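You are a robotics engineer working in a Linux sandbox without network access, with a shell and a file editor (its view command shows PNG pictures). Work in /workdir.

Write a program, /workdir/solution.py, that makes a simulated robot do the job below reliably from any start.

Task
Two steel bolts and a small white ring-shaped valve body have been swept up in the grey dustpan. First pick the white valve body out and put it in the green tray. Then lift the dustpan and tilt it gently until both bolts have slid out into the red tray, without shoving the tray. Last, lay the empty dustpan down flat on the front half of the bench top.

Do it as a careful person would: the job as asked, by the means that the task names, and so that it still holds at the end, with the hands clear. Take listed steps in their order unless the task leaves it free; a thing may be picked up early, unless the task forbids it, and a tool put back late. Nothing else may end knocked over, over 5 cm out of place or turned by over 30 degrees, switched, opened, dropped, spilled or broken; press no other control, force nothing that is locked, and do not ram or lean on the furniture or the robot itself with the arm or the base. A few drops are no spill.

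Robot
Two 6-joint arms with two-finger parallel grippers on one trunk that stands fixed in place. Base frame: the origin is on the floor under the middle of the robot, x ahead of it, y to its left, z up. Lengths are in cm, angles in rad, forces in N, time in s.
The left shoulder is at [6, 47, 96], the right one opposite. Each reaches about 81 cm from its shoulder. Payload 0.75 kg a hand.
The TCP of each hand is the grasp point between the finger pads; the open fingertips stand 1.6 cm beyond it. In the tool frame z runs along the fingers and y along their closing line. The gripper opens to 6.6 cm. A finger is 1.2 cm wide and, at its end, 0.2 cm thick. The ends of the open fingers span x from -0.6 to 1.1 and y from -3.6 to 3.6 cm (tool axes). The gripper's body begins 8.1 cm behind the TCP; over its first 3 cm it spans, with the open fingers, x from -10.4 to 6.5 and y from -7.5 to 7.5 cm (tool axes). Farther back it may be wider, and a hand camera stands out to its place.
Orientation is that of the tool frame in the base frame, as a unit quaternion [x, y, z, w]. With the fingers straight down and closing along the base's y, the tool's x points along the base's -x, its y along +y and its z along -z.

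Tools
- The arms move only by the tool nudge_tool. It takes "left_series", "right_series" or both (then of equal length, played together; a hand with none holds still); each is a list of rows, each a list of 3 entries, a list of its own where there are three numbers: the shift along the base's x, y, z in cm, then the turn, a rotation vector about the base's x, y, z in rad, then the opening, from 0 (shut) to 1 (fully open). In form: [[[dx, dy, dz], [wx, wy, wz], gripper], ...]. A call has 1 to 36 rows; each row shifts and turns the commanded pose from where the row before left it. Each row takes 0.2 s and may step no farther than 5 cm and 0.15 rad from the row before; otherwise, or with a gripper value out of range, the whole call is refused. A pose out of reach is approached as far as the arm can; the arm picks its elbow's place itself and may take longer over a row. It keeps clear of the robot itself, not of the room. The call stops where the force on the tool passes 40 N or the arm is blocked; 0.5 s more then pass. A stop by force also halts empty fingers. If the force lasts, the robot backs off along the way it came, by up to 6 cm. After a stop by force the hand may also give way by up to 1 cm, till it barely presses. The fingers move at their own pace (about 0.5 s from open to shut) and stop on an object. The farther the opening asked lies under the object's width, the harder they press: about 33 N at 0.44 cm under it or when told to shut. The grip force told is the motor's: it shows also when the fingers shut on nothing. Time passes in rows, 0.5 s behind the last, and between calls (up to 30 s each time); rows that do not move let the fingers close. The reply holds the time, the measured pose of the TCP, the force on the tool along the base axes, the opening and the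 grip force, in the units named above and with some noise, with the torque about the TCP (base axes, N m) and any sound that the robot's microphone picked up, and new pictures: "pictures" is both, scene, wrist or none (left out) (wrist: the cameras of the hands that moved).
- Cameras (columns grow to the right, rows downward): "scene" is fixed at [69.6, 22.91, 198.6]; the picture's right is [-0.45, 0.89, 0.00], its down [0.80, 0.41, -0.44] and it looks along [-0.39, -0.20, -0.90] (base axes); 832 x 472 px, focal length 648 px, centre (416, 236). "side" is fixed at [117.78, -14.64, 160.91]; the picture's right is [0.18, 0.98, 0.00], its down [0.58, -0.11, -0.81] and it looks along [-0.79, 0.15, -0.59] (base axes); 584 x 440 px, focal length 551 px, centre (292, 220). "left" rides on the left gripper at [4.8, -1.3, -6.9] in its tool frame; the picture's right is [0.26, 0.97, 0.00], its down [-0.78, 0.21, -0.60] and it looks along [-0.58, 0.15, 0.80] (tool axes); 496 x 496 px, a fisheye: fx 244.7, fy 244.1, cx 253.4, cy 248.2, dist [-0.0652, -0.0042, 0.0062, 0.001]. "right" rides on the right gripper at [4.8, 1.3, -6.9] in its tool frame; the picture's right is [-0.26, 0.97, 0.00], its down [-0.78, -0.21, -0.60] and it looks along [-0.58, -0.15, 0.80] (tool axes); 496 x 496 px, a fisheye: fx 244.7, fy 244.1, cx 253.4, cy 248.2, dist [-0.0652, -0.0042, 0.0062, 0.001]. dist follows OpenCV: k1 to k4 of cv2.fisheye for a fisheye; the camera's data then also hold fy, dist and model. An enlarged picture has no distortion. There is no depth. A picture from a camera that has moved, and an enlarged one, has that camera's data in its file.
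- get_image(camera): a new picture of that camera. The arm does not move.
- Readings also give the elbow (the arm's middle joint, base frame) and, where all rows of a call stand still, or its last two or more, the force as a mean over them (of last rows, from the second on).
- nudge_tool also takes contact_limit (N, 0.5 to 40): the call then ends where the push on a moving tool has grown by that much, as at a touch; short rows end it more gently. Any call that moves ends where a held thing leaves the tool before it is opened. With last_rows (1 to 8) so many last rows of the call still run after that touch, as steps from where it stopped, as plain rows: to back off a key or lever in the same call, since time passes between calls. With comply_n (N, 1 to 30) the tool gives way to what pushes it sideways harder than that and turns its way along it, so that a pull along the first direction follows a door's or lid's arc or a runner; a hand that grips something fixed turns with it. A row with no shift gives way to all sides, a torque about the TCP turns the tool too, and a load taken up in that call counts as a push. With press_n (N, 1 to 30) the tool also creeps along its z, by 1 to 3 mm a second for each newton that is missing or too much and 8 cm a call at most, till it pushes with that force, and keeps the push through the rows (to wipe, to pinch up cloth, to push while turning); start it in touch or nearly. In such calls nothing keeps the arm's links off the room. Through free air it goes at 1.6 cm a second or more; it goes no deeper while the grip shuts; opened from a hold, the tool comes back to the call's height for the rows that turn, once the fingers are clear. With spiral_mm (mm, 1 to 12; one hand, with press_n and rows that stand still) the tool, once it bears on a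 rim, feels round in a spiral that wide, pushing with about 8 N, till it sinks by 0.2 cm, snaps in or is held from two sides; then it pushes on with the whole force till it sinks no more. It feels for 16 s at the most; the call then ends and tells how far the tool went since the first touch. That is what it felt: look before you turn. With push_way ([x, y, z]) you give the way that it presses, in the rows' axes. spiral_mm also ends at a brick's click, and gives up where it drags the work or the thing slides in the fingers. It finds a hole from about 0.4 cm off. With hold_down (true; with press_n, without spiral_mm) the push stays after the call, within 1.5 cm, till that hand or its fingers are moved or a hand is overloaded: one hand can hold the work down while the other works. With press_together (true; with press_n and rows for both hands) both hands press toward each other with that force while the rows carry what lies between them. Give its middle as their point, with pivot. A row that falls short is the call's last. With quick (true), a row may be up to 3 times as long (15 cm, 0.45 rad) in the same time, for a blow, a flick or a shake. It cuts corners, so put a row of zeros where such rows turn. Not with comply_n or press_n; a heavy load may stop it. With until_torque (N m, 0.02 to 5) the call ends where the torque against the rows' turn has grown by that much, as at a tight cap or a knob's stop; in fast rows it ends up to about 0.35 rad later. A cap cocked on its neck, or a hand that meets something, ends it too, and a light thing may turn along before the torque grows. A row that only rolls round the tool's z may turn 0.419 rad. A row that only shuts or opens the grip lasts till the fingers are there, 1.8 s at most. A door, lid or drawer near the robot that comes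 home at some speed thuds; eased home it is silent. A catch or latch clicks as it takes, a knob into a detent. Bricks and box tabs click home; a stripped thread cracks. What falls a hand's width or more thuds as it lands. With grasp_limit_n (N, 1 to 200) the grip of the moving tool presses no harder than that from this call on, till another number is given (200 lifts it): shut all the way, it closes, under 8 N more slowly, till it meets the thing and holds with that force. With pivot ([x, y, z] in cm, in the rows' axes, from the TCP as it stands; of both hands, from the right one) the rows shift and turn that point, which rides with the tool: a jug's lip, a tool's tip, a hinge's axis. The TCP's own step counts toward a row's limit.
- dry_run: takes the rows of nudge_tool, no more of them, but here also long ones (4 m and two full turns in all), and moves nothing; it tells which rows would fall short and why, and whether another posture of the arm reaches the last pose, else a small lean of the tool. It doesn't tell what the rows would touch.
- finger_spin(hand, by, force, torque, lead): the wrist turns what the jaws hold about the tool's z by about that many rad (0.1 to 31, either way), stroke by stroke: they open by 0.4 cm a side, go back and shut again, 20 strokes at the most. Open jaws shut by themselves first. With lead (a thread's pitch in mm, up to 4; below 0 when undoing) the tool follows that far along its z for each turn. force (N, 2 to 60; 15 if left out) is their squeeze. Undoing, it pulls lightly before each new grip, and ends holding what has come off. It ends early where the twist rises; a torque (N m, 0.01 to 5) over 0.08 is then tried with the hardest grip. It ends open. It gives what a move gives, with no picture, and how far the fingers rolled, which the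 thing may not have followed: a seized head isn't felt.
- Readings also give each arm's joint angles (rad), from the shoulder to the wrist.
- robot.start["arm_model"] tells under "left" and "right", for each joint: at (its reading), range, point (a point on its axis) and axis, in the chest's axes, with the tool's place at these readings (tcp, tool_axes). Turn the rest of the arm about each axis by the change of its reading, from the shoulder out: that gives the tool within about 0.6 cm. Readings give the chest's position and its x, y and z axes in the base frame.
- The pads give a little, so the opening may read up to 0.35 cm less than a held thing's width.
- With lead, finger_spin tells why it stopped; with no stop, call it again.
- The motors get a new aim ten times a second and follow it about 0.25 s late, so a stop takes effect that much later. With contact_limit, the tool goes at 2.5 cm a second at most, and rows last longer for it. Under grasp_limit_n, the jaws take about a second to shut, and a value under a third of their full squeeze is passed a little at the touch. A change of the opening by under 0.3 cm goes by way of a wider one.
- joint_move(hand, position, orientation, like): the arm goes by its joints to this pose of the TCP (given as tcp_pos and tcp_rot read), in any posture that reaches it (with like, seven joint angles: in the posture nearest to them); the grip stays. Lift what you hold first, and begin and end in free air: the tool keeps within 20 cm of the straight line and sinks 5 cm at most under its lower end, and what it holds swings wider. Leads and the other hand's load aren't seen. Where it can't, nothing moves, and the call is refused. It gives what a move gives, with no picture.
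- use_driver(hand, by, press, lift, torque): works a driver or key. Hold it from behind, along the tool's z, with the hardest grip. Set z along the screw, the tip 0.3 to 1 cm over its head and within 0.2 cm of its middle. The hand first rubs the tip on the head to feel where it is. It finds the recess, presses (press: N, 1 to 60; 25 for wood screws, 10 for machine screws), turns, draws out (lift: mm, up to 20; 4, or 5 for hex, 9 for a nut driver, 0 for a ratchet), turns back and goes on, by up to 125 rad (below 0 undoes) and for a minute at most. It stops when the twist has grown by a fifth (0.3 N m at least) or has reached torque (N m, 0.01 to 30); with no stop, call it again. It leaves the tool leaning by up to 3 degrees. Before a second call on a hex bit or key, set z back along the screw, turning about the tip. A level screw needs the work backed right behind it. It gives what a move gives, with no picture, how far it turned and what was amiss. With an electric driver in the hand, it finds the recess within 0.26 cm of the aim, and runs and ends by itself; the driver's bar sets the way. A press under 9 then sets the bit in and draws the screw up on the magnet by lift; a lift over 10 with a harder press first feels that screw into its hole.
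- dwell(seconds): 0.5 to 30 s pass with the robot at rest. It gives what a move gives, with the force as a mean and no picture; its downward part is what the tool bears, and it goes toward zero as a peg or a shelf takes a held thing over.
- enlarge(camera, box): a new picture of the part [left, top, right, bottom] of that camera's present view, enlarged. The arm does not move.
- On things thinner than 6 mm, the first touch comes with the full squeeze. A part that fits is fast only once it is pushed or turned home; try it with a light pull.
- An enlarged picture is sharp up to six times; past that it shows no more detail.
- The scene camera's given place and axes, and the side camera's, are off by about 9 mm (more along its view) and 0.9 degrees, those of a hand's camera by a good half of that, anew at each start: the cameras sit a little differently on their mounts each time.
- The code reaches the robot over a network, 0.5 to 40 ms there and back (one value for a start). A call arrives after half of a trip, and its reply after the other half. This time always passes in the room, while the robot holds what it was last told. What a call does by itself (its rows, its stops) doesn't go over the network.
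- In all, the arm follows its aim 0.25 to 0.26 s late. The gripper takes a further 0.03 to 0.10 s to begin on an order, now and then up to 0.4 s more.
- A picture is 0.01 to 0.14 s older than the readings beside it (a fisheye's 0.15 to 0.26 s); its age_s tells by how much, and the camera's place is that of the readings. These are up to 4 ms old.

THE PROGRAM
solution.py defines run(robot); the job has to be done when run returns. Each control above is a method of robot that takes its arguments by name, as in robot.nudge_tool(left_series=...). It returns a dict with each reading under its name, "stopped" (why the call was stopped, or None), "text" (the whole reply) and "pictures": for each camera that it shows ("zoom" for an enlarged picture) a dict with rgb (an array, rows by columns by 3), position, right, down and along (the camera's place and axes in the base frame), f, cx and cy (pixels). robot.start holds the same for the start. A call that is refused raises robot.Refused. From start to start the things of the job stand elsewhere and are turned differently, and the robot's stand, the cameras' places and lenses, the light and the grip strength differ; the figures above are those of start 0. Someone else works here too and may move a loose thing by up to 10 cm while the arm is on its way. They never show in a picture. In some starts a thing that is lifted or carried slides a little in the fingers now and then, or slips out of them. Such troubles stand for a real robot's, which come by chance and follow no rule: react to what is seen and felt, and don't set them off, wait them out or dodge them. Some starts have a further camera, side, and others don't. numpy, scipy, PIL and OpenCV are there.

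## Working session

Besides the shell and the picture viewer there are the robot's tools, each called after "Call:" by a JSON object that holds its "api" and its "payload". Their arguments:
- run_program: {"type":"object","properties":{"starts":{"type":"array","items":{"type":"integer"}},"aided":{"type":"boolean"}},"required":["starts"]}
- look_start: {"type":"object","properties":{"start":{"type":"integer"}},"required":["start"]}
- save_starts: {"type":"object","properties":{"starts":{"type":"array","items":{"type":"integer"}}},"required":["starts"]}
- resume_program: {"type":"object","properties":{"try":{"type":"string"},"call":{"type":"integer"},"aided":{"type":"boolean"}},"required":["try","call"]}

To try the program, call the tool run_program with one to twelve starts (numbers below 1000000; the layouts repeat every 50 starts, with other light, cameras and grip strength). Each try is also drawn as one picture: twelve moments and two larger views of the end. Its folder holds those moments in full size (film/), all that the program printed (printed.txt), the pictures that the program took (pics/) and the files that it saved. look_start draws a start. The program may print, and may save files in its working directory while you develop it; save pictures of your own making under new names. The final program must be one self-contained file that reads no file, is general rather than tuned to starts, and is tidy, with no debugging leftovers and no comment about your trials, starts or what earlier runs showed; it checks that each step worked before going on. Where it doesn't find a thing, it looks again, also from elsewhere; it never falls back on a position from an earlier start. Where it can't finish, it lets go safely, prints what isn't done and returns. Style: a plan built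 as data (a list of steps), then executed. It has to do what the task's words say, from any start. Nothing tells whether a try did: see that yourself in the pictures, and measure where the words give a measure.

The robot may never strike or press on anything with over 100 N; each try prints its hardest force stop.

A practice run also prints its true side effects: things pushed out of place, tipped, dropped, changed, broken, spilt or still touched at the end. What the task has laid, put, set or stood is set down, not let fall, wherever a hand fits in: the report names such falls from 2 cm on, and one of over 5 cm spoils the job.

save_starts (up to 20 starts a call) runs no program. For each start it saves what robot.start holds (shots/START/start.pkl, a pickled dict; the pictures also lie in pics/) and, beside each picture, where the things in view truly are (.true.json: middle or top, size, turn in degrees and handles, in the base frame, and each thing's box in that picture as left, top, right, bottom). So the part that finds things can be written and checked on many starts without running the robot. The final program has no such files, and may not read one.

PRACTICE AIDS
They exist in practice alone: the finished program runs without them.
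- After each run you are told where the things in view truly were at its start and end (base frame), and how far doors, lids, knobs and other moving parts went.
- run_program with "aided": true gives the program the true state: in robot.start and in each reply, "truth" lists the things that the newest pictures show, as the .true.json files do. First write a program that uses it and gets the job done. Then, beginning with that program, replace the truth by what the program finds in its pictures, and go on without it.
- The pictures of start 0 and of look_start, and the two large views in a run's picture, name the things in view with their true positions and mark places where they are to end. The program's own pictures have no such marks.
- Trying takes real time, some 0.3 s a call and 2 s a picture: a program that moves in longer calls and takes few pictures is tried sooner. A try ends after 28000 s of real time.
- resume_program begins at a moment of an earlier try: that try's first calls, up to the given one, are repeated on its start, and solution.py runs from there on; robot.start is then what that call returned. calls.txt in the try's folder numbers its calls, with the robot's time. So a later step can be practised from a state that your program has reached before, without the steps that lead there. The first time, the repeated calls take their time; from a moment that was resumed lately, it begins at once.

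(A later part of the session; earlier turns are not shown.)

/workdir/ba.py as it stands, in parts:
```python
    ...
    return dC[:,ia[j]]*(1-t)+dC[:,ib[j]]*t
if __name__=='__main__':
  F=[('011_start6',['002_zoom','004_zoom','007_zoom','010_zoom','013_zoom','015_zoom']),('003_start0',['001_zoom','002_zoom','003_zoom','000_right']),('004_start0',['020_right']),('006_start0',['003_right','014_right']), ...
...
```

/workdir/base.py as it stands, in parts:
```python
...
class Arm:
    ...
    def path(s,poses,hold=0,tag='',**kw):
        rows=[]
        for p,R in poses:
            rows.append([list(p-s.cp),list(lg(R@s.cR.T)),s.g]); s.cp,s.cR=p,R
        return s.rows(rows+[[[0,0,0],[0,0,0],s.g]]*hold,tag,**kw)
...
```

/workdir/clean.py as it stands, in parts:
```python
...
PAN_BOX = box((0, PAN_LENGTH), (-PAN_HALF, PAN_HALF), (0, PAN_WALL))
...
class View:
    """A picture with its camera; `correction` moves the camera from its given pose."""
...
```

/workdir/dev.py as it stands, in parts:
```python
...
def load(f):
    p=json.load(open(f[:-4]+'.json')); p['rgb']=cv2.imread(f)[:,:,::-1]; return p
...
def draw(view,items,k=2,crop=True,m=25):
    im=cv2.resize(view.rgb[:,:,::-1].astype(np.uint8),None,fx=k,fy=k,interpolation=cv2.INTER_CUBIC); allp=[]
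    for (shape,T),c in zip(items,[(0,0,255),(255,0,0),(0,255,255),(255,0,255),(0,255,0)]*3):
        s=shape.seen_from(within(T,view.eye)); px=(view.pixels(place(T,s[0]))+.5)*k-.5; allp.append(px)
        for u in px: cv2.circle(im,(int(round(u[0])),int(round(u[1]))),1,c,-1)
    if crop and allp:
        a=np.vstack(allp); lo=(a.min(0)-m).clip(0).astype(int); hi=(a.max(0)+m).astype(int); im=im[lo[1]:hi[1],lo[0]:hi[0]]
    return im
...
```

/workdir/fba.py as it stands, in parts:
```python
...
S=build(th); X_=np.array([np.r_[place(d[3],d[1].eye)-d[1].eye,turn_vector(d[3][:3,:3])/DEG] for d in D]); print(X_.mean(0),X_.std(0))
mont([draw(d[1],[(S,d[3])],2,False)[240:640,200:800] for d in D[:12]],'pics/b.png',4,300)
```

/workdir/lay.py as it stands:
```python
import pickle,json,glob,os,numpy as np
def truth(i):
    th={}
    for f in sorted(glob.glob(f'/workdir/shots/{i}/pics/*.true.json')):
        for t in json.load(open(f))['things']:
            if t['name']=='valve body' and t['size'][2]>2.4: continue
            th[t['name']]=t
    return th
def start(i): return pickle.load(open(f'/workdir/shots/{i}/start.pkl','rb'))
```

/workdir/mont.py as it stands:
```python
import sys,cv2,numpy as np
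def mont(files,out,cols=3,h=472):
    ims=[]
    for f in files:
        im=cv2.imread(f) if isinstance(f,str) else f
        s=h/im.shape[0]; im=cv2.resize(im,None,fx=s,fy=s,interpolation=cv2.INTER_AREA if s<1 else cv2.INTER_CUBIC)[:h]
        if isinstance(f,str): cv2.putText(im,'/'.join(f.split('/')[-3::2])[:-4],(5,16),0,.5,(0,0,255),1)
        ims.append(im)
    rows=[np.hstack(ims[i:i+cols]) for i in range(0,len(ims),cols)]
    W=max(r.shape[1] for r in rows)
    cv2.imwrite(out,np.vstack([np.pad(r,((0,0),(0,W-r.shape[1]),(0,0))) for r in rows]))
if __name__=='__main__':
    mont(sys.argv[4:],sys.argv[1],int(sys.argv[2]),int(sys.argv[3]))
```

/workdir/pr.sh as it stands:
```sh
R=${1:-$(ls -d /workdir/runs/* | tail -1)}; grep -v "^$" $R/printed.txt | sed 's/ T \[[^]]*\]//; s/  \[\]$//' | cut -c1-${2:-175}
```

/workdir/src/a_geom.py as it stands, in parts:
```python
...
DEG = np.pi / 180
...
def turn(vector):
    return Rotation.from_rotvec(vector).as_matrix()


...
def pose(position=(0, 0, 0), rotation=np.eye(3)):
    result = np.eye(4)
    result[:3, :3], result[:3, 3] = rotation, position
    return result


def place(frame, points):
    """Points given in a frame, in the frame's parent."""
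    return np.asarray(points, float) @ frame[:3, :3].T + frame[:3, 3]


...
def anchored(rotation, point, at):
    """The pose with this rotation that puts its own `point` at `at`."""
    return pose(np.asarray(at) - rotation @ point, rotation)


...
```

```bash
cd /workdir; wc -l src/*; sh pr.sh "" 170
```

```text
   92 src/a_geom.py
  110 src/b_shapes.py
  160 src/c_view.py
   82 src/d_sight.py
  142 src/e_arm.py
   81 src/f_plans.py
  177 src/g_job.py
  844 total
== pick the valve body out of the dustpan
  #1 t2 joint l  -> [ 23.4   60.14 116.63] F [ 9.  7. 13.] w 6.59 
  #2 t4 joint r  -> [ 23.34 -60.19 116.52] F [ 9. -5. 10.] w 6.59 
  #3 get_image scene valve [47.7, 2.0, 89.5] y-90 t0 z88.4 | passe [42.2, 30.6, 90.0] y133 t0 z88.0 | dustp [43.9, -6.0, 91.2] y0 t0 z88.0 | scrap [49.8, -41.8, 90.2] y16
     fit PAN [41.66 -5.57 88.  ][0. 0. 0.] d [ 3.66 -5.57  0.  ] [0. 0. 0.] share 0.81
  #4 enlarge scene 
     fit PAN [41.71 -5.64 87.47][ 0.1 -0.7  0.1] d [ 0.04 -0.07 -0.53] [ 0.1 -0.7  0.1] share 0.91
     find_tray ('red', '[ 52.13 -41.6   88.  ][75.6  0.   0. ]')
     find_tray ('green', '[44.87 31.6  88.  ][133.2   0.    0. ]')
     things_in_pan (0.7, array([9.4 , 7.55]), array([9.8 , 8.55]))
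     fit VALVE [49.89  2.39 89.55][0.1 0.  0. ] d [-0.82  8.01  0.  ] [0. 0. 0.] share 0.93
     choose_pinch (array([ 0.09, -0.49, -0.87]), array([0.98, 0.17, 0.  ]), np.float64(55.8), np.float64(0.42))
  #5 t10 nudge l [0. 0. 0.] -> [ 23.24  60.17 116.57] F [6. 3. 6.] w 6.59 
  #6 t12 joint l  -> [ 48.78   9.23 110.09] F [-24.  16. -13.] w 6.59 
  #7 t14 nudge l [-0.05 -0.3  -8.33] -> [49.03  8.72 99.98] F [ 23. -16.   5.] w 6.59 
  #8 t15 nudge l [-0.3   0.21  1.78] -> [ 48.65   8.69 101.64] F [12. -9. -1.] w 6.59 
  #9 get_image left 
     fit FINGERS [0.1  0.55 1.02][ 0.3 -0.  -0.1] d [0.1  0.55 1.02] [-0.1 -0.   0.3] share 0.96
     fit PAN [39.61 -6.1  87.31][1.  0.3 1. ] d [-2.09 -0.46 -0.69] [1.  0.3 0.9] share 0.75
  #10 t18 nudge l [0. 0. 0.] -> [ 48.61   8.71 101.76] F [ 17. -14.   3.] w 4.81 
  #11 t21 nudge l [-1.   -6.74 -7.74] -> [47.3   2.45 95.66] F [-14.  14.  -2.] w 4.81 
  #12 t22 nudge l [ 0.31 -0.48 -1.64] -> [47.65  1.94 94.05] F [-20.  18.  -5.] w 4.81 
  #13 get_image left 
     fit VALVE [49.94  2.4  89.54][0.1 0.  0. ] d [ 0.06  0.01 -0.01] [0. 0. 0.] share 0.98
  #14 t24 nudge l [ 0.02  0.04 -3.24] -> [47.62  1.75 91.38] F [ 4. -4.  6.] w 4.81 
  #15 t25 nudge l [ 0.05  0.23 -0.57] -> [47.59  1.94 90.72] F [ 5. -4.  6.] w 4.81 
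  #16 get_image left 
     fit VALVE [49.86  2.38 89.56][0.1 0.  0. ] d [-0.03 -0.01  0.01] [0. 0. 0.] share 0.84
  #17 t27 nudge l [ 0.05  0.03 -0.71] -> [47.72  2.03 90.08] F [ 2. -2.  5.] w 4.81 
  #18 t29 nudge l [0. 0. 0.] -> [47.74  2.   89.99] F [ 1. -0.  6.] w 2.46 
  #19 t31 nudge l [0.  0.  6.3] -> [47.67  2.04 93.66] F [-5.  4. -8.] w 2.46 
  #20 t32 nudge l [ 0.07 -0.04  2.63] -> [47.84  1.98 95.92] F [ 6. -4. -5.] w 2.46 
== put the valve body in the green tray
  #21 get_image scene valve [47.9, 2.2, 95.5] y-80 t2 z94.3
     find_tray ('green', '[44.43 31.17 88.  ][133.2   0.    0. ]')
  #22 t38 nudge l [-5.52 28.71  0.29] -> [42.57 30.46 98.19] F [14. -4. -2.] w 2.46 
  #23 t39 nudge l [-0.25  0.23 -1.98] -> [42.2  30.94 96.29] F [21. -4.  0.] w 2.46 
  #24 get_image scene valve [42.4, 31.0, 95.8] y-140 t2 z94.6
     find_tray ('green', '[44.84 31.55 88.  ][133.1   0.    0. ]')
  #25 t42 nudge l [ 0.53  0.13 -5.58] -> [42.66 30.88 92.14] F [ 4. -1.  6.] w 2.46 
  #26 t43 nudge l [ 0.07  0.19 -1.43] -> [42.61 31.13 90.56] F [-4.  0.  3.] w 2.46 
  #27 t45 nudge l [ 0.12 -0.06 -1.35] -> [42.79 31.06 89.95] F [-8.  3. 13.] w 2.46 
  #28 t47 nudge l [0. 0. 0.] -> [42.77 31.01 89.97] F [-2.  0. -1.] w 4.75 
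  #29 t50 nudge l [ 0.    0.   20.53] -> [ 43.02  31.04 108.55] F [-10.   2. -10.] w 4.75 
  #30 t52 joint l  -> [ 23.37  60.13 116.6 ] F [ 8.  5. 12.] w 4.75 
  #31 enlarge scene valve [42.5, 31.6, 89.4] y-140 t0 z88.3 | passe [41.5, 31.3, 90.0] y133 t0 z88.0
     find_tray ('green', '[44.19 32.23 88.  ][133.7   0.    0. ]')
     things_in_tray 7.360000000000001
== lift the dustpan
  #32 get_image scene 
     fit PAN [41.76 -5.59 88.  ][0. 0. 0.] d [ 3.76 -5.59  0.  ] [0. 0. 0.] share 0.80
  #33 enlarge scene 
     fit PAN [41.7  -5.63 87.88][ 0.1 -0.7  0.2] d [-0.06 -0.05 -0.12] [ 0.2 -0.7  0.1] share 0.92
     find_tray ('red', '[ 52.13 -41.58  88.  ][75.6  0.   0. ]')
     find_tray ('green', '[44.2  32.26 88.  ][133.6   0.    0. ]')
     things_in_pan (0.6, array([8.2 , 5.15]), array([8.8 , 5.75]))
     choose_pouring_yaw [ -4.71 -18.  ]
     choose_pouring_yaw [ -4.69 -36.  ]
     choose_pouring_yaw [ -4.69 -36.  ]
     choose_pouring_yaw [ -4.69 -36.  ]
     choose_handle_grip 12
  #34 t58 nudge r [0. 0. 0.] -> [ 23.12 -60.09 116.65] F [ 2. -1.  1.] w 6.59 
  #35 t61 joint r  -> [ 27.31  -6.49 110.77] F [-1. -1.  5.] w 6.59 
  #36 t63 nudge r [-0.16  0.18 -8.59] -> [ 27.06  -6.09 102.11] F [1. 1. 5.] w 6.59 
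  #37 get_image right 
     fit FINGERS [ 0.12 -0.53  0.04][0.  0.  0.1] d [ 0.12 -0.53  0.04] [0.1 0.  0. ] share 0.81
     fit PAN [ 41.12 -10.29  87.09][-5.1  1.1 -2.6] d [-0.58 -4.66 -0.91] [-2.6  1.2 -5.2] share 0.68
  #38 t66 nudge r [0. 0. 0.] -> [ 27.01  -6.2  101.95] F [ 2. -3.  3.] w 5.21 
  #39 t68 nudge r [ 6.18 -6.28 -1.51] -> [ 33.03 -12.27  99.43] F [ 0. 13. -8.] w 5.21 
  #40 t69 nudge r [ 0.16 -0.21  1.01] -> [ 33.24 -12.51 100.4 ] F [ 2. 10. -6.] w 5.21 
  #41 t72 nudge r [-0.05  0.03 -7.66] -> [ 33.2  -12.63  94.04] F [0. 2. 5.] w 5.21 
  #42 t73 nudge r [-0.01  0.15 -1.3 ] -> [ 33.22 -12.73  92.49] F [ -1. -11.   7.] w 5.21 
  #43 t74 nudge r [-0.03  0.25  0.25] -> [ 33.21 -12.52  92.63] F [ -0. -10.   5.] w 5.21 
  #44 get_image right valve [70.5, -26.0, 89.5] y-73 t0 z88.3
     fit PAN [42.21 -5.66 88.88][-0.1 -1.   0.3] d [ 0.52 -0.03  0.88] [ 0.3 -1.  -0.2] share 0.64
  #45 t77 nudge r [2.39 4.53 0.5 ] -> [35.4  -8.01 93.11] F [ -2. -11.   6.] w 5.21 
  #46 get_image right 
     fit PAN [41.63 -5.57 87.8 ][-0.1  0.4  0.3] d [-0.07  0.06 -0.2 ] [ 0.3  0.4 -0.3] share 0.65
  #47 t80 nudge r [ 0.17  0.08 -0.13] -> [35.66 -7.91 93.11] F [ -5. -10.   5.] w 5.21 
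  #48 t81 nudge r [0. 0. 0.] -> [35.65 -7.95 92.76] F [-3. -9.  4.] w 2.21 
  #49 t84 nudge r [-1.25 -0.    5.95] -> [34.58 -7.8  96.11] F [  2.   5. -16.] w 2.27 
  #50 t86 nudge r [-0.18 -0.15  2.6 ] -> [34.46 -7.77 99.33] F [  4.  11. -12.] w 2.25 
  #51 t87 nudge r [-0.06 -0.18 -0.62] -> [34.4  -7.9  99.19] F [  3.  13. -10.] w 2.25 
  #52 enlarge scene dustp [42.8, -5.7, 98.3] y2 t1 z94.9 | bolt [46.5, -2.6, 96.4] y-88 t1 z95.5 | bolt [46.7, -8.6, 96.4] y-88 t1 z95.5
     fit PAN [40.49 -5.56 94.96][ 2.  -1.5 -0.2] d [-0.22 -0.04  0.17] [-1.   1.7  1.9] share 0.91
     things_in_pan (2.2, array([ 8.2 , -4.65]), array([8.8 , 2.35]))
     find_tray ('red', '[ 52.09 -41.56  88.  ][75.8  0.   0. ]')
== pour the bolts into the red tray
     choose_pouring_yaw [ -4.7 -18. ]
  #53 t92 nudge r [ -5.49 -13.15  -0.42] -> [ 28.86 -20.9   99.74] F [  2.  12. -13.] w 2.25 
  #54 t94 nudge r [ 0.05 -0.15 -0.97] -> [ 28.84 -21.33  99.56] F [ 0. -1. -2.] w 2.25 
  #55 t95 nudge r [ 0.07  0.28 -0.79] -> [ 28.82 -21.17  98.86] F [-2. -5.  3.] w 2.25 
  #56 enlarge scene dustp [38.0, -20.7, 97.9] y-8 t2 z94.1 | bolt [42.2, -18.2, 96.1] y-98 t2 z95.2 | bolt [41.3, -24.1, 96.0] y-98 t2 z95.0
     fit PAN [ 35.71 -19.72  94.43][-7.8 -1.9  1.5] d [ 0.88  0.25 -0.3 ] [1.4 0.2 0.5] share 0.91
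     things_in_pan (0.6, array([8.2 , 4.95]), array([8.8 , 5.55]))
     find_tray ('red', '[ 52.1  -41.57  88.  ][75.7  0.   0. ]')
  #57 t101 nudge r [ -6.29 -12.96  -0.27] -> [ 22.66 -33.74  98.59] F [  1.   9. -15.] w 2.25 
  #58 enlarge scene dustp [31.8, -35.2, 97.5] y-18 t2 z93.8 | bolt [36.4, -33.5, 95.7] y-108 t2 z94.8 | bolt [34.6, -39.2, 95.7] y-108 t2 z94.8
     fit PAN [ 29.81 -33.55  93.87][-17.6  -2.5   0.4] d [ 0.53  0.13 -0.46] [0.7 0.4 0.1] share 0.93
     things_in_pan (4.3, array([ 8.2 , -4.65]), array([8.6 , 5.35]))
     find_tray ('red', '[ 52.12 -41.58  88.  ][75.9  0.   0. ]')
  #59 t103 nudge r [-0.69 -0.45  0.37] -> [ 21.96 -34.24  98.95] F [  1.   8. -14.] w 2.25 
  #60 enlarge scene dustp [31.1, -35.8, 98.1] y-18 t2 z94.1 | bolt [35.8, -34.2, 96.3] y-108 t3 z95.3 | bolt [33.9, -39.9, 96.3] y-108 t3 z95.4
     fit PAN [ 29.15 -34.19  94.3 ][-18.3  -3.1   0.2] d [ 0.03 -0.02 -0.01] [ 0.1 -0.  -0.1] share 0.96
     things_in_pan (4.0, array([ 8.2 , -4.65]), array([8.6 , 5.55]))
     find_tray ('red', '[ 52.13 -41.59  88.  ][75.8  0.   0. ]')
  #61 t109 nudge r [ 2.29 -0.69  7.39] -> [ 24.09 -35.24 106.06] F [ -4.   4. -12.] w 2.25 
  #62 t110 nudge r [0.16 0.31 0.28] -> [ 24.28 -34.92 106.35] F [ -3.  -1. -10.] w 2.25 
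  #63 enlarge scene dustp [33.0, -36.9, 103.8] y-20 t13 z96.8 | bolt [37.1, -35.2, 101.1] y-110 t12 z100.0 | bolt [35.1, -40.8, 101.0] y-110 t12 z99.9
     fit PAN [ 30.27 -34.92 101.17][-19.7  11.6   1.2] d [ 0.58 -0.66  1.71] [-0.1 -3.4 -1.9] share 0.92
     things_in_pan (3.9, array([ 8.2 , -3.65]), array([9.  , 5.35]))
     find_tray ('red', '[ 52.13 -41.58  88.  ][75.9  0.   0. ]')
  #64 t113 nudge r [-0.35  0.42 -1.35] -> [ 24.   -34.28 105.47] F [-2.  8. -1.] w 2.25 
  #65 t114 nudge r [-0.07 -0.22 -0.47] -> [ 23.88 -34.54 105.  ] F [ 2.  6. -1.] w 2.25 
  #66 enlarge scene dustp [32.6, -36.2, 102.0] y-18 t15 z94.4 | bolt [36.5, -34.3, 99.1] y-108 t15 z98.0 | bolt [34.6, -40.0, 99.2] y-108 t15 z98.0
     fit PAN [ 29.7  -34.36  99.64][-17.9  14.1  -0.1] d [-0.01 -0.03  0.1 ] [-0.   0.2 -0. ] share 0.93
     things_in_pan (4.2, array([ 8.2 , -3.65]), array([9.2 , 5.55]))
     find_tray ('red', '[ 52.13 -41.58  88.  ][75.9  0.   0. ]')
  #67 t120 nudge r [ 1.49 -0.41  3.18] -> [ 25.33 -34.94 107.51] F [ -4.   3. -10.] w 2.25 
  #68 t122 nudge r [ 0.04 -0.01  0.67] -> [ 25.44 -34.9  108.32] F [ -2.   3. -10.] w 2.25 
  #69 enlarge scene dustp [33.7, -36.9, 104.5] y-19 t21 z95.2 | bolt [53.1, -46.5, 88.9] y-86 t120 z87.2 | bolt [50.6, -42.8, 88.9] y104 t119 z87.4
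     fit PAN [ 30.68 -34.93 102.7 ][-19.   20.4  -0.2] d [ 0.15 -0.42  0.54] [-0.3 -1.  -1. ] share 0.92
     things_in_pan 0
     find_tray ('red', '[ 52.17 -41.6   88.  ][75.8  0.   0. ]')
  #70 t125 nudge r [-0.16  0.25 -0.57] -> [ 25.33 -34.54 108.14] F [-2. 10.  2.] w 2.25 
  #71 enlarge scene dustp [33.7, -36.3, 104.2] y-18 t22 z94.8
     fit PAN [ 30.57 -34.4  102.49][-17.7  20.9   0.7] d [-0.03 -0.01  0.02] [0.1 0.1 0.1] share 0.94
     things_in_pan 0
     find_tray ('red', '[ 52.17 -41.6   88.  ][75.8  0.   0. ]')
  #72 t131 nudge r [ 1.79 -0.68  2.7 ] -> [ 26.98 -35.22 110.29] F [-4.  3. -9.] w 2.23 
  #73 t133 nudge r [0.14 0.   0.55] -> [ 27.15 -35.22 110.81] F [  1.   1. -10.] w 2.23 
  #74 enlarge scene dustp [35.0, -37.4, 106.0] y-20 t28 z95.0
     fit PAN [ 31.79 -35.42 104.89][-19.5  27.2  -0.5] d [ 0.23 -0.5   0.49] [-0.7 -1.2 -1.1] share 0.93
     things_in_pan 0
     find_tray ('red', '[ 52.16 -41.6   88.  ][75.8  0.   0. ]')
  #75 t136 nudge r [-0.18  0.32 -0.33] -> [ 27.07 -34.96 110.8 ] F [1. 8. 0.] w 2.23 
  #76 enlarge scene dustp [34.9, -37.0, 105.9] y-18 t29 z94.9
     fit PAN [ 31.7  -35.01 104.84][-18.2  27.7   0.5] d [-0.   -0.04  0.05] [-0.1 -0.2  0.1] share 0.92
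     things_in_pan 0
     find_tray ('red', '[ 52.16 -41.59  88.  ][75.8  0.   0. ]')
  #77 t143 nudge r [ -4.64   1.58 -12.87] -> [ 22.47 -33.37  98.44] F [2. 2. 4.] w 2.18 
  #78 t145 nudge r [-0.04 -0.01 -0.51] -> [ 22.43 -33.51  98.05] F [-1.  0.  4.] w 2.16 
  #79 t146 nudge r [ 0.    0.13 -0.12] -> [ 22.42 -33.56  97.93] F [-1. -8.  4.] w 2.16 
  #80 enlarge scene dustp [31.7, -34.7, 96.4] y-16 t3 z92.3
     fit PAN [ 29.39 -33.3   93.  ][-15.7   0.8  -1.7] d [ 0.19  1.03 -2.41] [-0.8  1.8  2.2] share 0.91
     things_in_pan 0
     find_tray ('red', '[ 57.31 -43.55  88.  ][74.9  0.   0. ]')
  #81 t148 nudge r [-0.23 -0.66  2.2 ] -> [ 22.24 -34.13  99.63] F [  3.   0. -14.] w 2.16 
  #82 t150 nudge r [-0.05 -0.09  0.5 ] -> [ 22.15 -34.25 100.08] F [  2.   1. -15.] w 2.16 
  #83 enlarge scene dustp [31.3, -35.8, 98.9] y-18 t0 z95.6
     fit PAN [ 29.19 -34.16  95.4 ][-18.2  -0.6   0. ] d [0.08 0.05 0.14] [ 0.1 -0.6 -0. ] share 0.93
     things_in_pan 0
     find_tray ('red', '[ 52.19 -41.6   88.  ][75.8  0.   0. ]')
== lay the dustpan down on the bench
     choose_resting_place [-0.   -2.25  0.  ]
  #84 t155 nudge r [ 6.07 11.9  -0.26] -> [ 28.12 -22.63 100.01] F [ -2. -11.   0.] w 2.16 
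  #85 t156 nudge r [ 0.1   0.28 -0.19] -> [ 28.24 -22.35  99.79] F [ -2. -10.   2.] w 2.16 
  #86 enlarge scene dustp [37.4, -22.2, 98.7] y-9 t1 z95.2
     fit PAN [ 35.07 -21.26  95.37][-8.9 -0.7 -0.9] d [-0.5  -0.26  0.3 ] [-1.  -0.2 -0.1] share 0.89
     things_in_pan 0
     find_tray ('red', '[ 52.15 -41.59  88.  ][75.7  0.   0. ]')
  #87 t162 nudge r [ 6.53 12.14 -0.48] -> [ 34.68 -10.18  98.94] F [ -5. -12.   2.] w 2.16 
  #88 enlarge scene dustp [43.6, -8.5, 97.8] y-1 t2 z94.1
     fit PAN [41.15 -8.15 94.53][-0.4 -0.2 -1.2] d [-0.46 -0.28  0.11] [-1.2 -0.2 -0.3] share 0.90
     things_in_pan 0
     find_tray ('red', '[ 52.14 -41.58  88.  ][75.8  0.   0. ]')
  #89 t166 nudge r [ 0.57  0.11 -5.  ] -> [35.32 -9.74 94.06] F [-0. -2.  4.] w 2.16 
  #90 enlarge scene dustp [44.2, -7.7, 92.6] y1 t2 z88.9
     fit PAN [41.81 -7.42 89.33][ 0.9  0.6 -0.2] d [ 0.03  0.09 -0.3 ] [-0.1  0.6  0.3] share 0.94
     things_in_pan 0
     find_tray ('red', '[ 52.14 -41.58  88.  ][75.8  0.   0. ]')
  #91 t168 nudge r [-0.15 -0.39  0.1 ] -> [ 35.35 -10.08  94.19] F [2. 4. 2.] w 2.16 
  #92 enlarge scene dustp [44.2, -8.1, 92.8] y0 t1 z89.3
     fit PAN [41.87 -7.8  89.52][ 0.3 -0.   0.1] d [-0.01  0.02 -0.01] [ 0.1 -0.   0.1] share 0.93
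     things_in_pan 0
     find_tray ('red', '[ 52.14 -41.58  88.  ][75.8  0.   0. ]')
  #93 t172 nudge r [-0.17 -0.05 -2.17] -> [ 35.16 -10.21  92.5 ] F [ 1. -4.  7.] w 2.16 
  #94 enlarge scene dustp [44.0, -8.3, 91.2] y0 t0 z87.9
     fit PAN [41.82 -7.93 87.81][ 0.1 -1.2  0.2] d [ 0.08  0.02 -0.1 ] [ 0.  -0.5  0. ] share 0.93
     things_in_pan 0
     find_tray ('red', '[ 52.14 -41.58  88.  ][75.8  0.   0. ]')
  #95 t175 nudge r [0. 0. 0.] -> [ 35.12 -10.25  92.41] F [-1. -6.  5.] w 5.17 
  #96 t177 nudge r [-2.   -5.01  0.24] -> [ 33.18 -15.14  91.43] F [  3.  10. -11.] w 5.17 
  #97 t178 nudge r [-0.06 -0.12  1.22] -> [ 33.09 -15.21  92.73] F [  5.  10. -10.] w 5.17 
  #98 t181 nudge r [ 0.    0.   18.05] -> [ 33.18 -15.12 110.56] F [  0.   2. -10.] w 5.17 
  #99 t184 joint r  -> [ 23.29 -60.23 116.18] F [ 2. -1. -9.] w 5.17 
  #100 get_image scene dustp [44.0, -8.4, 91.2] y0 t0 z88.0
     fit PAN [41.82 -7.96 88.  ][0.3 0.  0. ] d [ 3.82 -7.96  0.  ] [0.  0.  0.3] share 0.78
  #101 enlarge scene 
     fit PAN [41.76 -8.02 87.87][ 0.4 -0.7  0.1] d [-0.06 -0.06 -0.13] [ 0.1 -0.7  0. ] share 0.91
     find_tray ('red', '[ 52.18 -41.59  88.  ][75.7  0.   0. ]')
     find_tray ('green', '[44.21 32.27 88.  ][133.5   0.    0. ]')
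     things_in_pan 0
cpu 46
```

View /workdir/runs/012_start6/film.png

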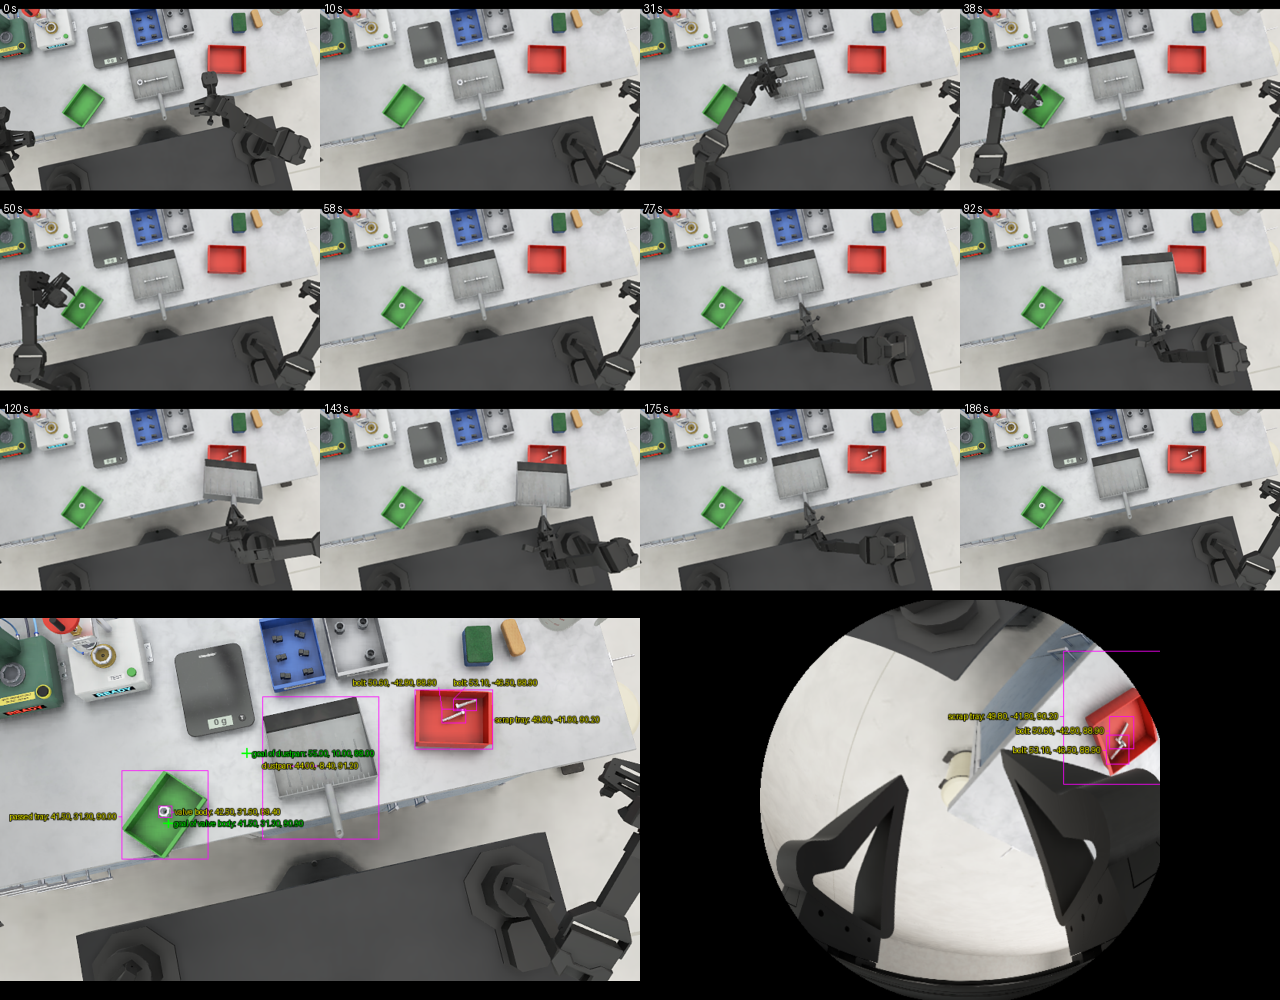

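```bash
cd /workdir; cat > je.py <<'E'
from dev import *
from scipy.optimize import least_squares
def fk(m,q):
    T=pose()
    for a,p,ax,qq in zip(m['at'],m['point'],m['axis'],q):
        p=np.array(p)+[0,0,96]; T=T@anchored(turn(np.array(ax)*(qq-a)),p,p)
    return T@pose(np.array(m['tcp'])+[0,0,96],Rotation.from_matrix(np.array(m['tool_axes']).T).as_matrix())
if __name__=='__main__':
  m=start(0)['arm_model']['right']; I=[0,1,3,4,5,6]
  for run in sys.argv[1:]:
    L=pickle.load(open(run+'/log.pkl','rb')); G=None; print(run)
    for e in L:
        if e[1]!='fit': r=e[3]; n=e[0]; continue
        if e[2]=='PAN' and r['right_grip_width']<3:
            q=np.array(r['right_joint angles']); T=e[5]
            if G is None: G=np.linalg.inv(fk(m,q))@T
            def res(d):
                qq=q.copy(); qq[I]+=d*DEG; return np.r_[(place(fk(m,qq)@G,PAN_BOX)-place(T,PAN_BOX)).ravel(),d*.1]
            print(n,(q[I]/DEG).round(1),least_squares(res,np.zeros(6)).x.round(1),r['right_grip_width'])
E
python3 je.py runs/012_start6; cat > t1.py <<'E'
from dev import *
def replay(run,want=lambda e,call,r:True):
    L=pickle.load(open(run+'/log.pkl','rb')); fs=sorted(f for f in glob.glob(run+'/pics/*.png') if not os.path.basename(f).startswith('000')); k=-1
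    for e in L:
        if e[1]!='fit':
            call=e; k+=e[1] in('get_image','enlarge'); continue
        if want(e,call,call[3]):
            v=View(load(fs[k])); v.frame[:]=e[3]; yield v,e,call
if __name__=='__main__':
    ims=[draw(v,[(globals()[e[2]],e[5])],2,False) for v,e,c in replay(sys.argv[1],lambda e,c,r:c[2]['camera']!='scene')]
    mont(ims,'pics/b.png',4,560)
E
cp t1.py rp.py; python3 rp.py runs/012_start6
```

```text
runs/012_start6Traceback (most recent call last):
  File "/workdir/je.py", line 14, in <module>
    if e[2]=='PAN' and r['right_grip_width']<3:
                       ~^^^^^^^^^^^^^^^^^^^^
KeyError: 'right_grip_width'
```

View /workdir/pics/b.png

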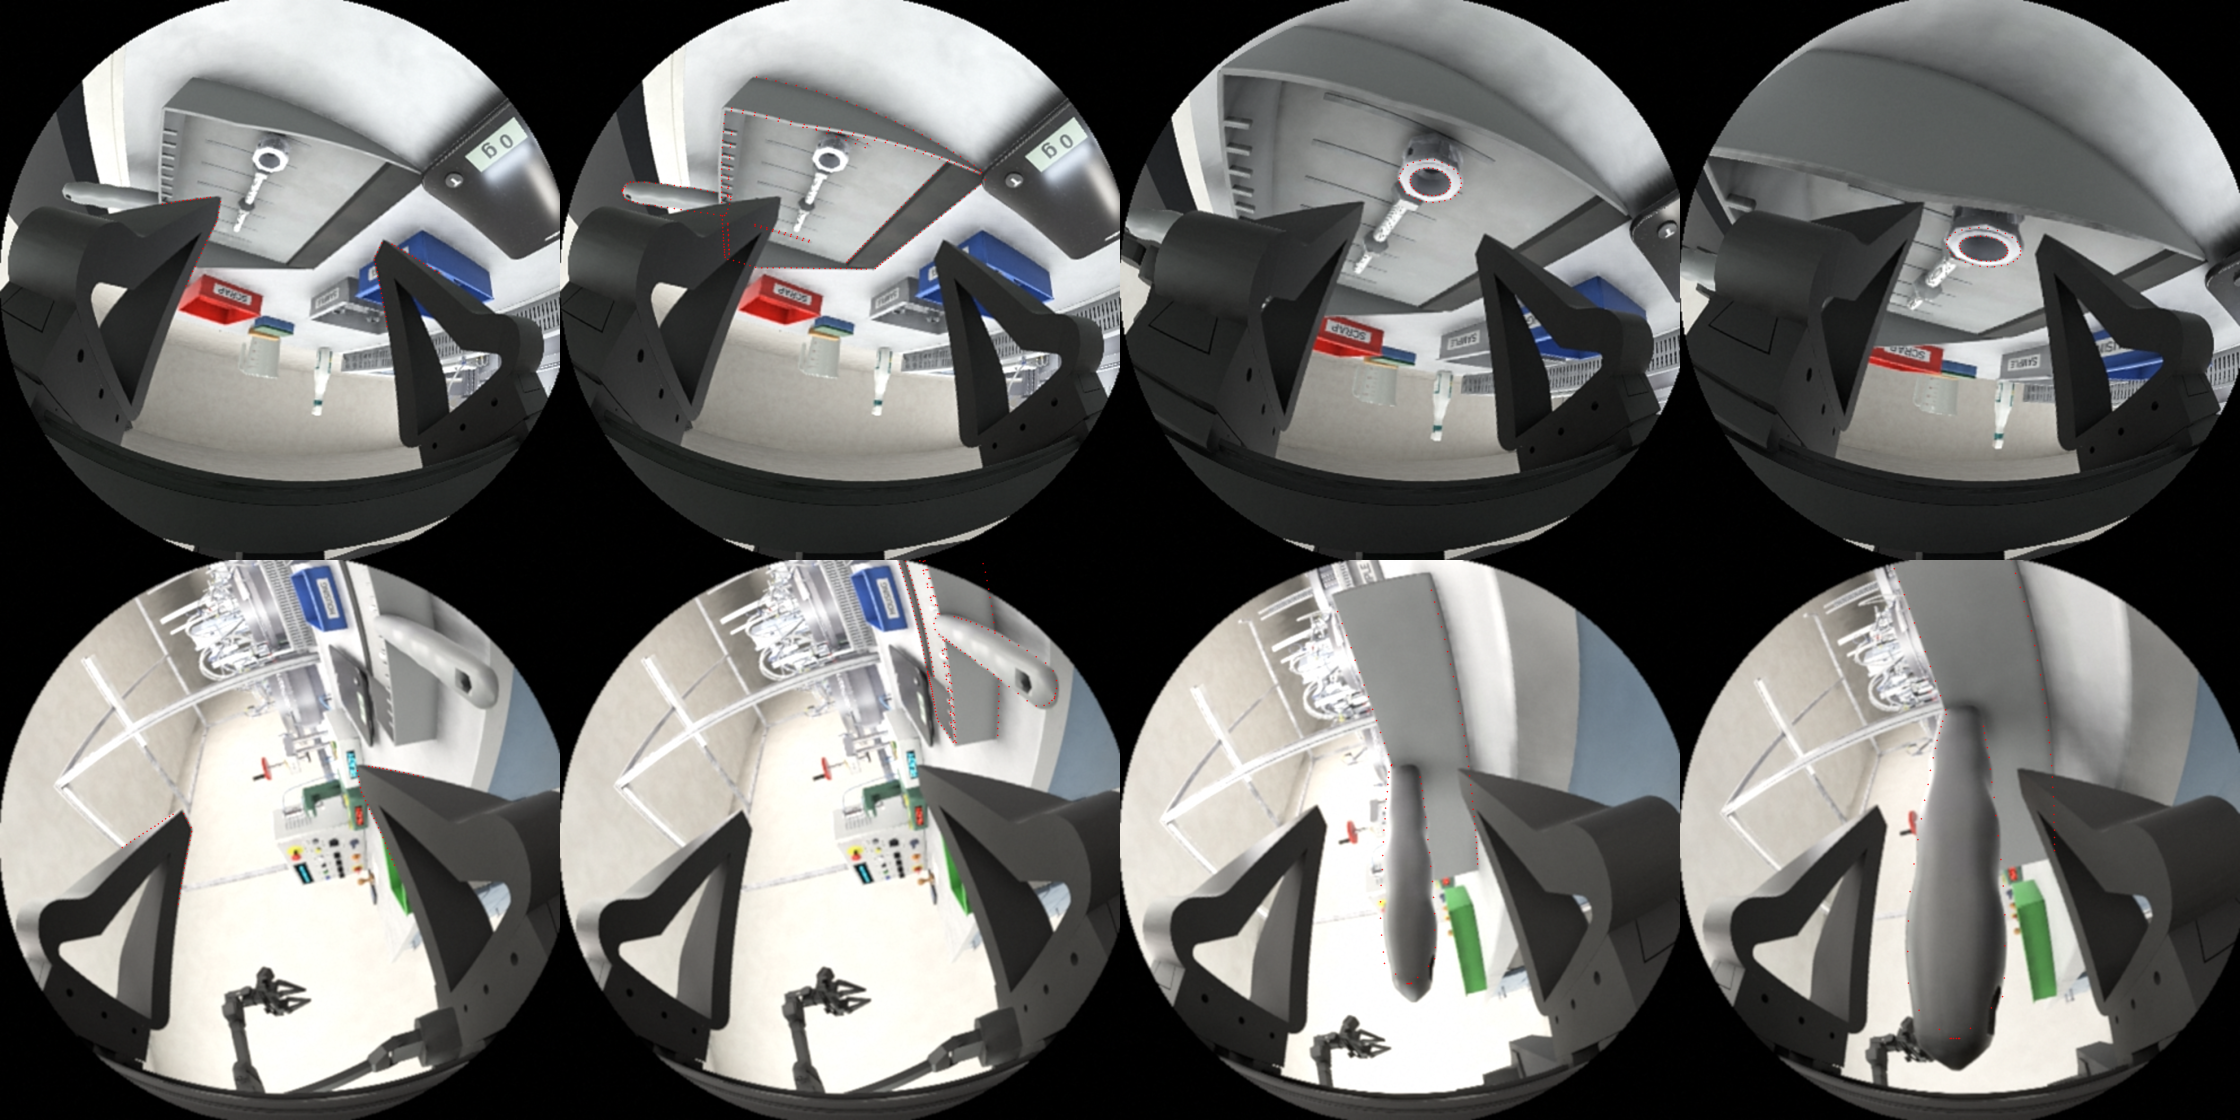

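```bash
cd /workdir; sed -i "s/if e\[1\]!='fit': r=e\[3\]; n=e\[0\]; continue/if e[1]!='fit': r={**r,**e[3]}; n=e[0]; continue/; s/G=None; print(run)/G=None; r={}; print(run)/" je.py; python3 je.py runs/012_start6; python3 -c "
import pickle
L=pickle.load(open('/workdir/runs/012_start6/log.pkl','rb'))
for e in L:
  if e[0] in(3,9,67,68): print(e[3]['text'][:600].replace('\n',' ; '),list(e[3]))"
```

```text
runs/012_start6
52 [  76.9   23.5  113.9 -105.    77.    47.7] [0. 0. 0. 0. 0. 0.] 2.25
56 [ 83.9  11.8 137.7 -93.1  90.   58.2] [-0.9  0.1  0.1 -0.7 -1.2  1.6] 2.25
58 [ 98.8   2.9 156.4 -70.2 100.3  67.2] [-1.4 -0.1  0.4 -1.1 -2.2  2.5] 2.25
60 [100.9   2.1 156.7 -67.8 101.9  66.7] [-1.4 -0.2  0.5 -1.  -2.1  2.6] 2.25
63 [ 91.7 -30.1 147.3 -70.   97.1  29.7] [-1.3 -0.1  0.4 -1.6  0.1  1.8] 2.25
66 [ 92.8 -30.2 148.3 -68.1  94.7  29.8] [-1.7 -0.1  0.4 -1.7  0.   1.2] 2.25
69 [ 84.4 -36.7 140.5 -65.2  90.1  15.3] [-1.6  0.1  0.3 -2.3  0.7  0.7] 2.25
71 [ 84.8 -36.7 140.7 -65.1  89.3  16.1] [-1.6  0.   0.3 -2.2  0.6  0.7] 2.25
74 [ 73.3 -39.2 132.3 -58.3  83.3   1.6] [-1.3  0.3  0.4 -3.5  1.5  0.7] 2.23
76 [ 73.4 -39.6 132.3 -57.7  82.4   1.6] [-1.3  0.3  0.4 -3.7  1.5  0.8] 2.23
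80 [100.4  -4.5 157.3 -69.1  94.8  60. ] [-2.1  3.4  0.2 -2.   0.4  4.8] 2.16
83 [100.8  -9.2 156.1 -67.9  99.3  56.1] [-1.9  3.4  0.5 -1.8  0.4  5.3] 2.16
86 [ 84.7   4.1 139.4 -88.8  85.3  50.1] [-0.8  2.7 -0.2 -2.2  2.8  3.7] 2.16
88 [  75.7   18.8  117.5 -100.8   72.6   44.8] [-0.2  2.4 -0.8 -2.4  3.8  2. ] 2.16
90 [  74.7   26.4  117.7 -105.    73.    54.2] [-0.4  2.7 -1.3 -1.6  3.4  1.5] 2.16
92 [  74.7   26.5  118.  -105.    74.    54.8] [-0.5  2.6 -1.2 -1.5  3.3  1.6] 2.16
94 [  75.    29.4  118.2 -105.7   75.6   57.7] [-0.5  3.2 -1.6 -1.8  3.9  2. ] 2.16
taken ['stopped', 'text', 'taken', 'truth']
taken ['stopped', 'text', 'taken', 'truth']
t: 120.1 ; left_tcp_pos: [23.06, 60.08, 116.63] ; left_tcp_rot: [-0.318, 0.948, -0.002, -0.005] ; left_contact_force: [-0.1, 0.8, -0.6] ; left_wrist_torque: [-0.03, 0.02, -0.05] ; left_grip_width: 4.75 ; left_finger_force: 0.0 ; left_joint angles: [-0.654, -0.403, 0.0, 1.611, 0.0, 1.946, -0.009] ; left_elbow: [1.0, 43.21, 125.91] ; right_tcp_pos: [25.33, -34.94, 107.51] ; right_tcp_rot: [-0.533, 0.645, -0.433, 0.335] ; right_contact_force: [-3.6, 3.4, -9.6] ; right_wrist_torque: [0.0, 0.21, -0.33] ; right_grip_width: 2.25 ; right_finger_force: 32.7 ; right_joint angles: [1.48, -0.625, 0.0, 2.475, -1.14, 1.574, 0.276] ; right ['stopped', 'text', 't', 'left_tcp_pos', 'left_tcp_rot', 'left_contact_force', 'left_wrist_torque', 'left_grip_width', 'left_finger_force', 'left_joint angles', 'left_elbow', 'right_tcp_pos', 'right_tcp_rot', 'right_contact_force', 'right_wrist_torque', 'right_grip_width', 'right_finger_force', 'right_joint angles', 'right_elbow', "right joints allow a turn about the tool's z of", 'chest position', 'chest axes', 'truth']
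t: 122.0 ; left_tcp_pos: [23.06, 60.08, 116.63] ; left_tcp_rot: [-0.318, 0.948, -0.002, -0.005] ; left_contact_force: [1.5, 0.3, 1.1] ; left_wrist_torque: [-0.02, 0.01, -0.03] ; left_grip_width: 4.75 ; left_finger_force: 0.2 ; left_joint angles: [-0.654, -0.403, 0.0, 1.611, 0.0, 1.946, -0.009] ; left_elbow: [1.0, 43.21, 125.91] ; right_tcp_pos: [25.44, -34.9, 108.32] ; right_tcp_rot: [-0.527, 0.652, -0.423, 0.343] ; right_contact_force: [-1.6, 3.4, -9.7] ; right_wrist_torque: [0.1, 0.16, -0.07] ; right_grip_width: 2.25 ; right_finger_force: 32.7 ; right_joint angles: [1.473, -0.641, 0.0, 2.452, -1.138, 1.573, 0.267] ; right_ ['stopped', 'text', 't', 'left_tcp_pos', 'left_tcp_rot', 'left_contact_force', 'left_wrist_torque', 'left_grip_width', 'left_finger_force', 'left_joint angles', 'left_elbow', 'right_tcp_pos', 'right_tcp_rot', 'right_contact_force', 'right_wrist_torque', 'right_grip_width', 'right_finger_force', 'right_joint angles', 'right_elbow', "right joints allow a turn about the tool's z of", 'chest position', 'chest axes', 'truth']
```

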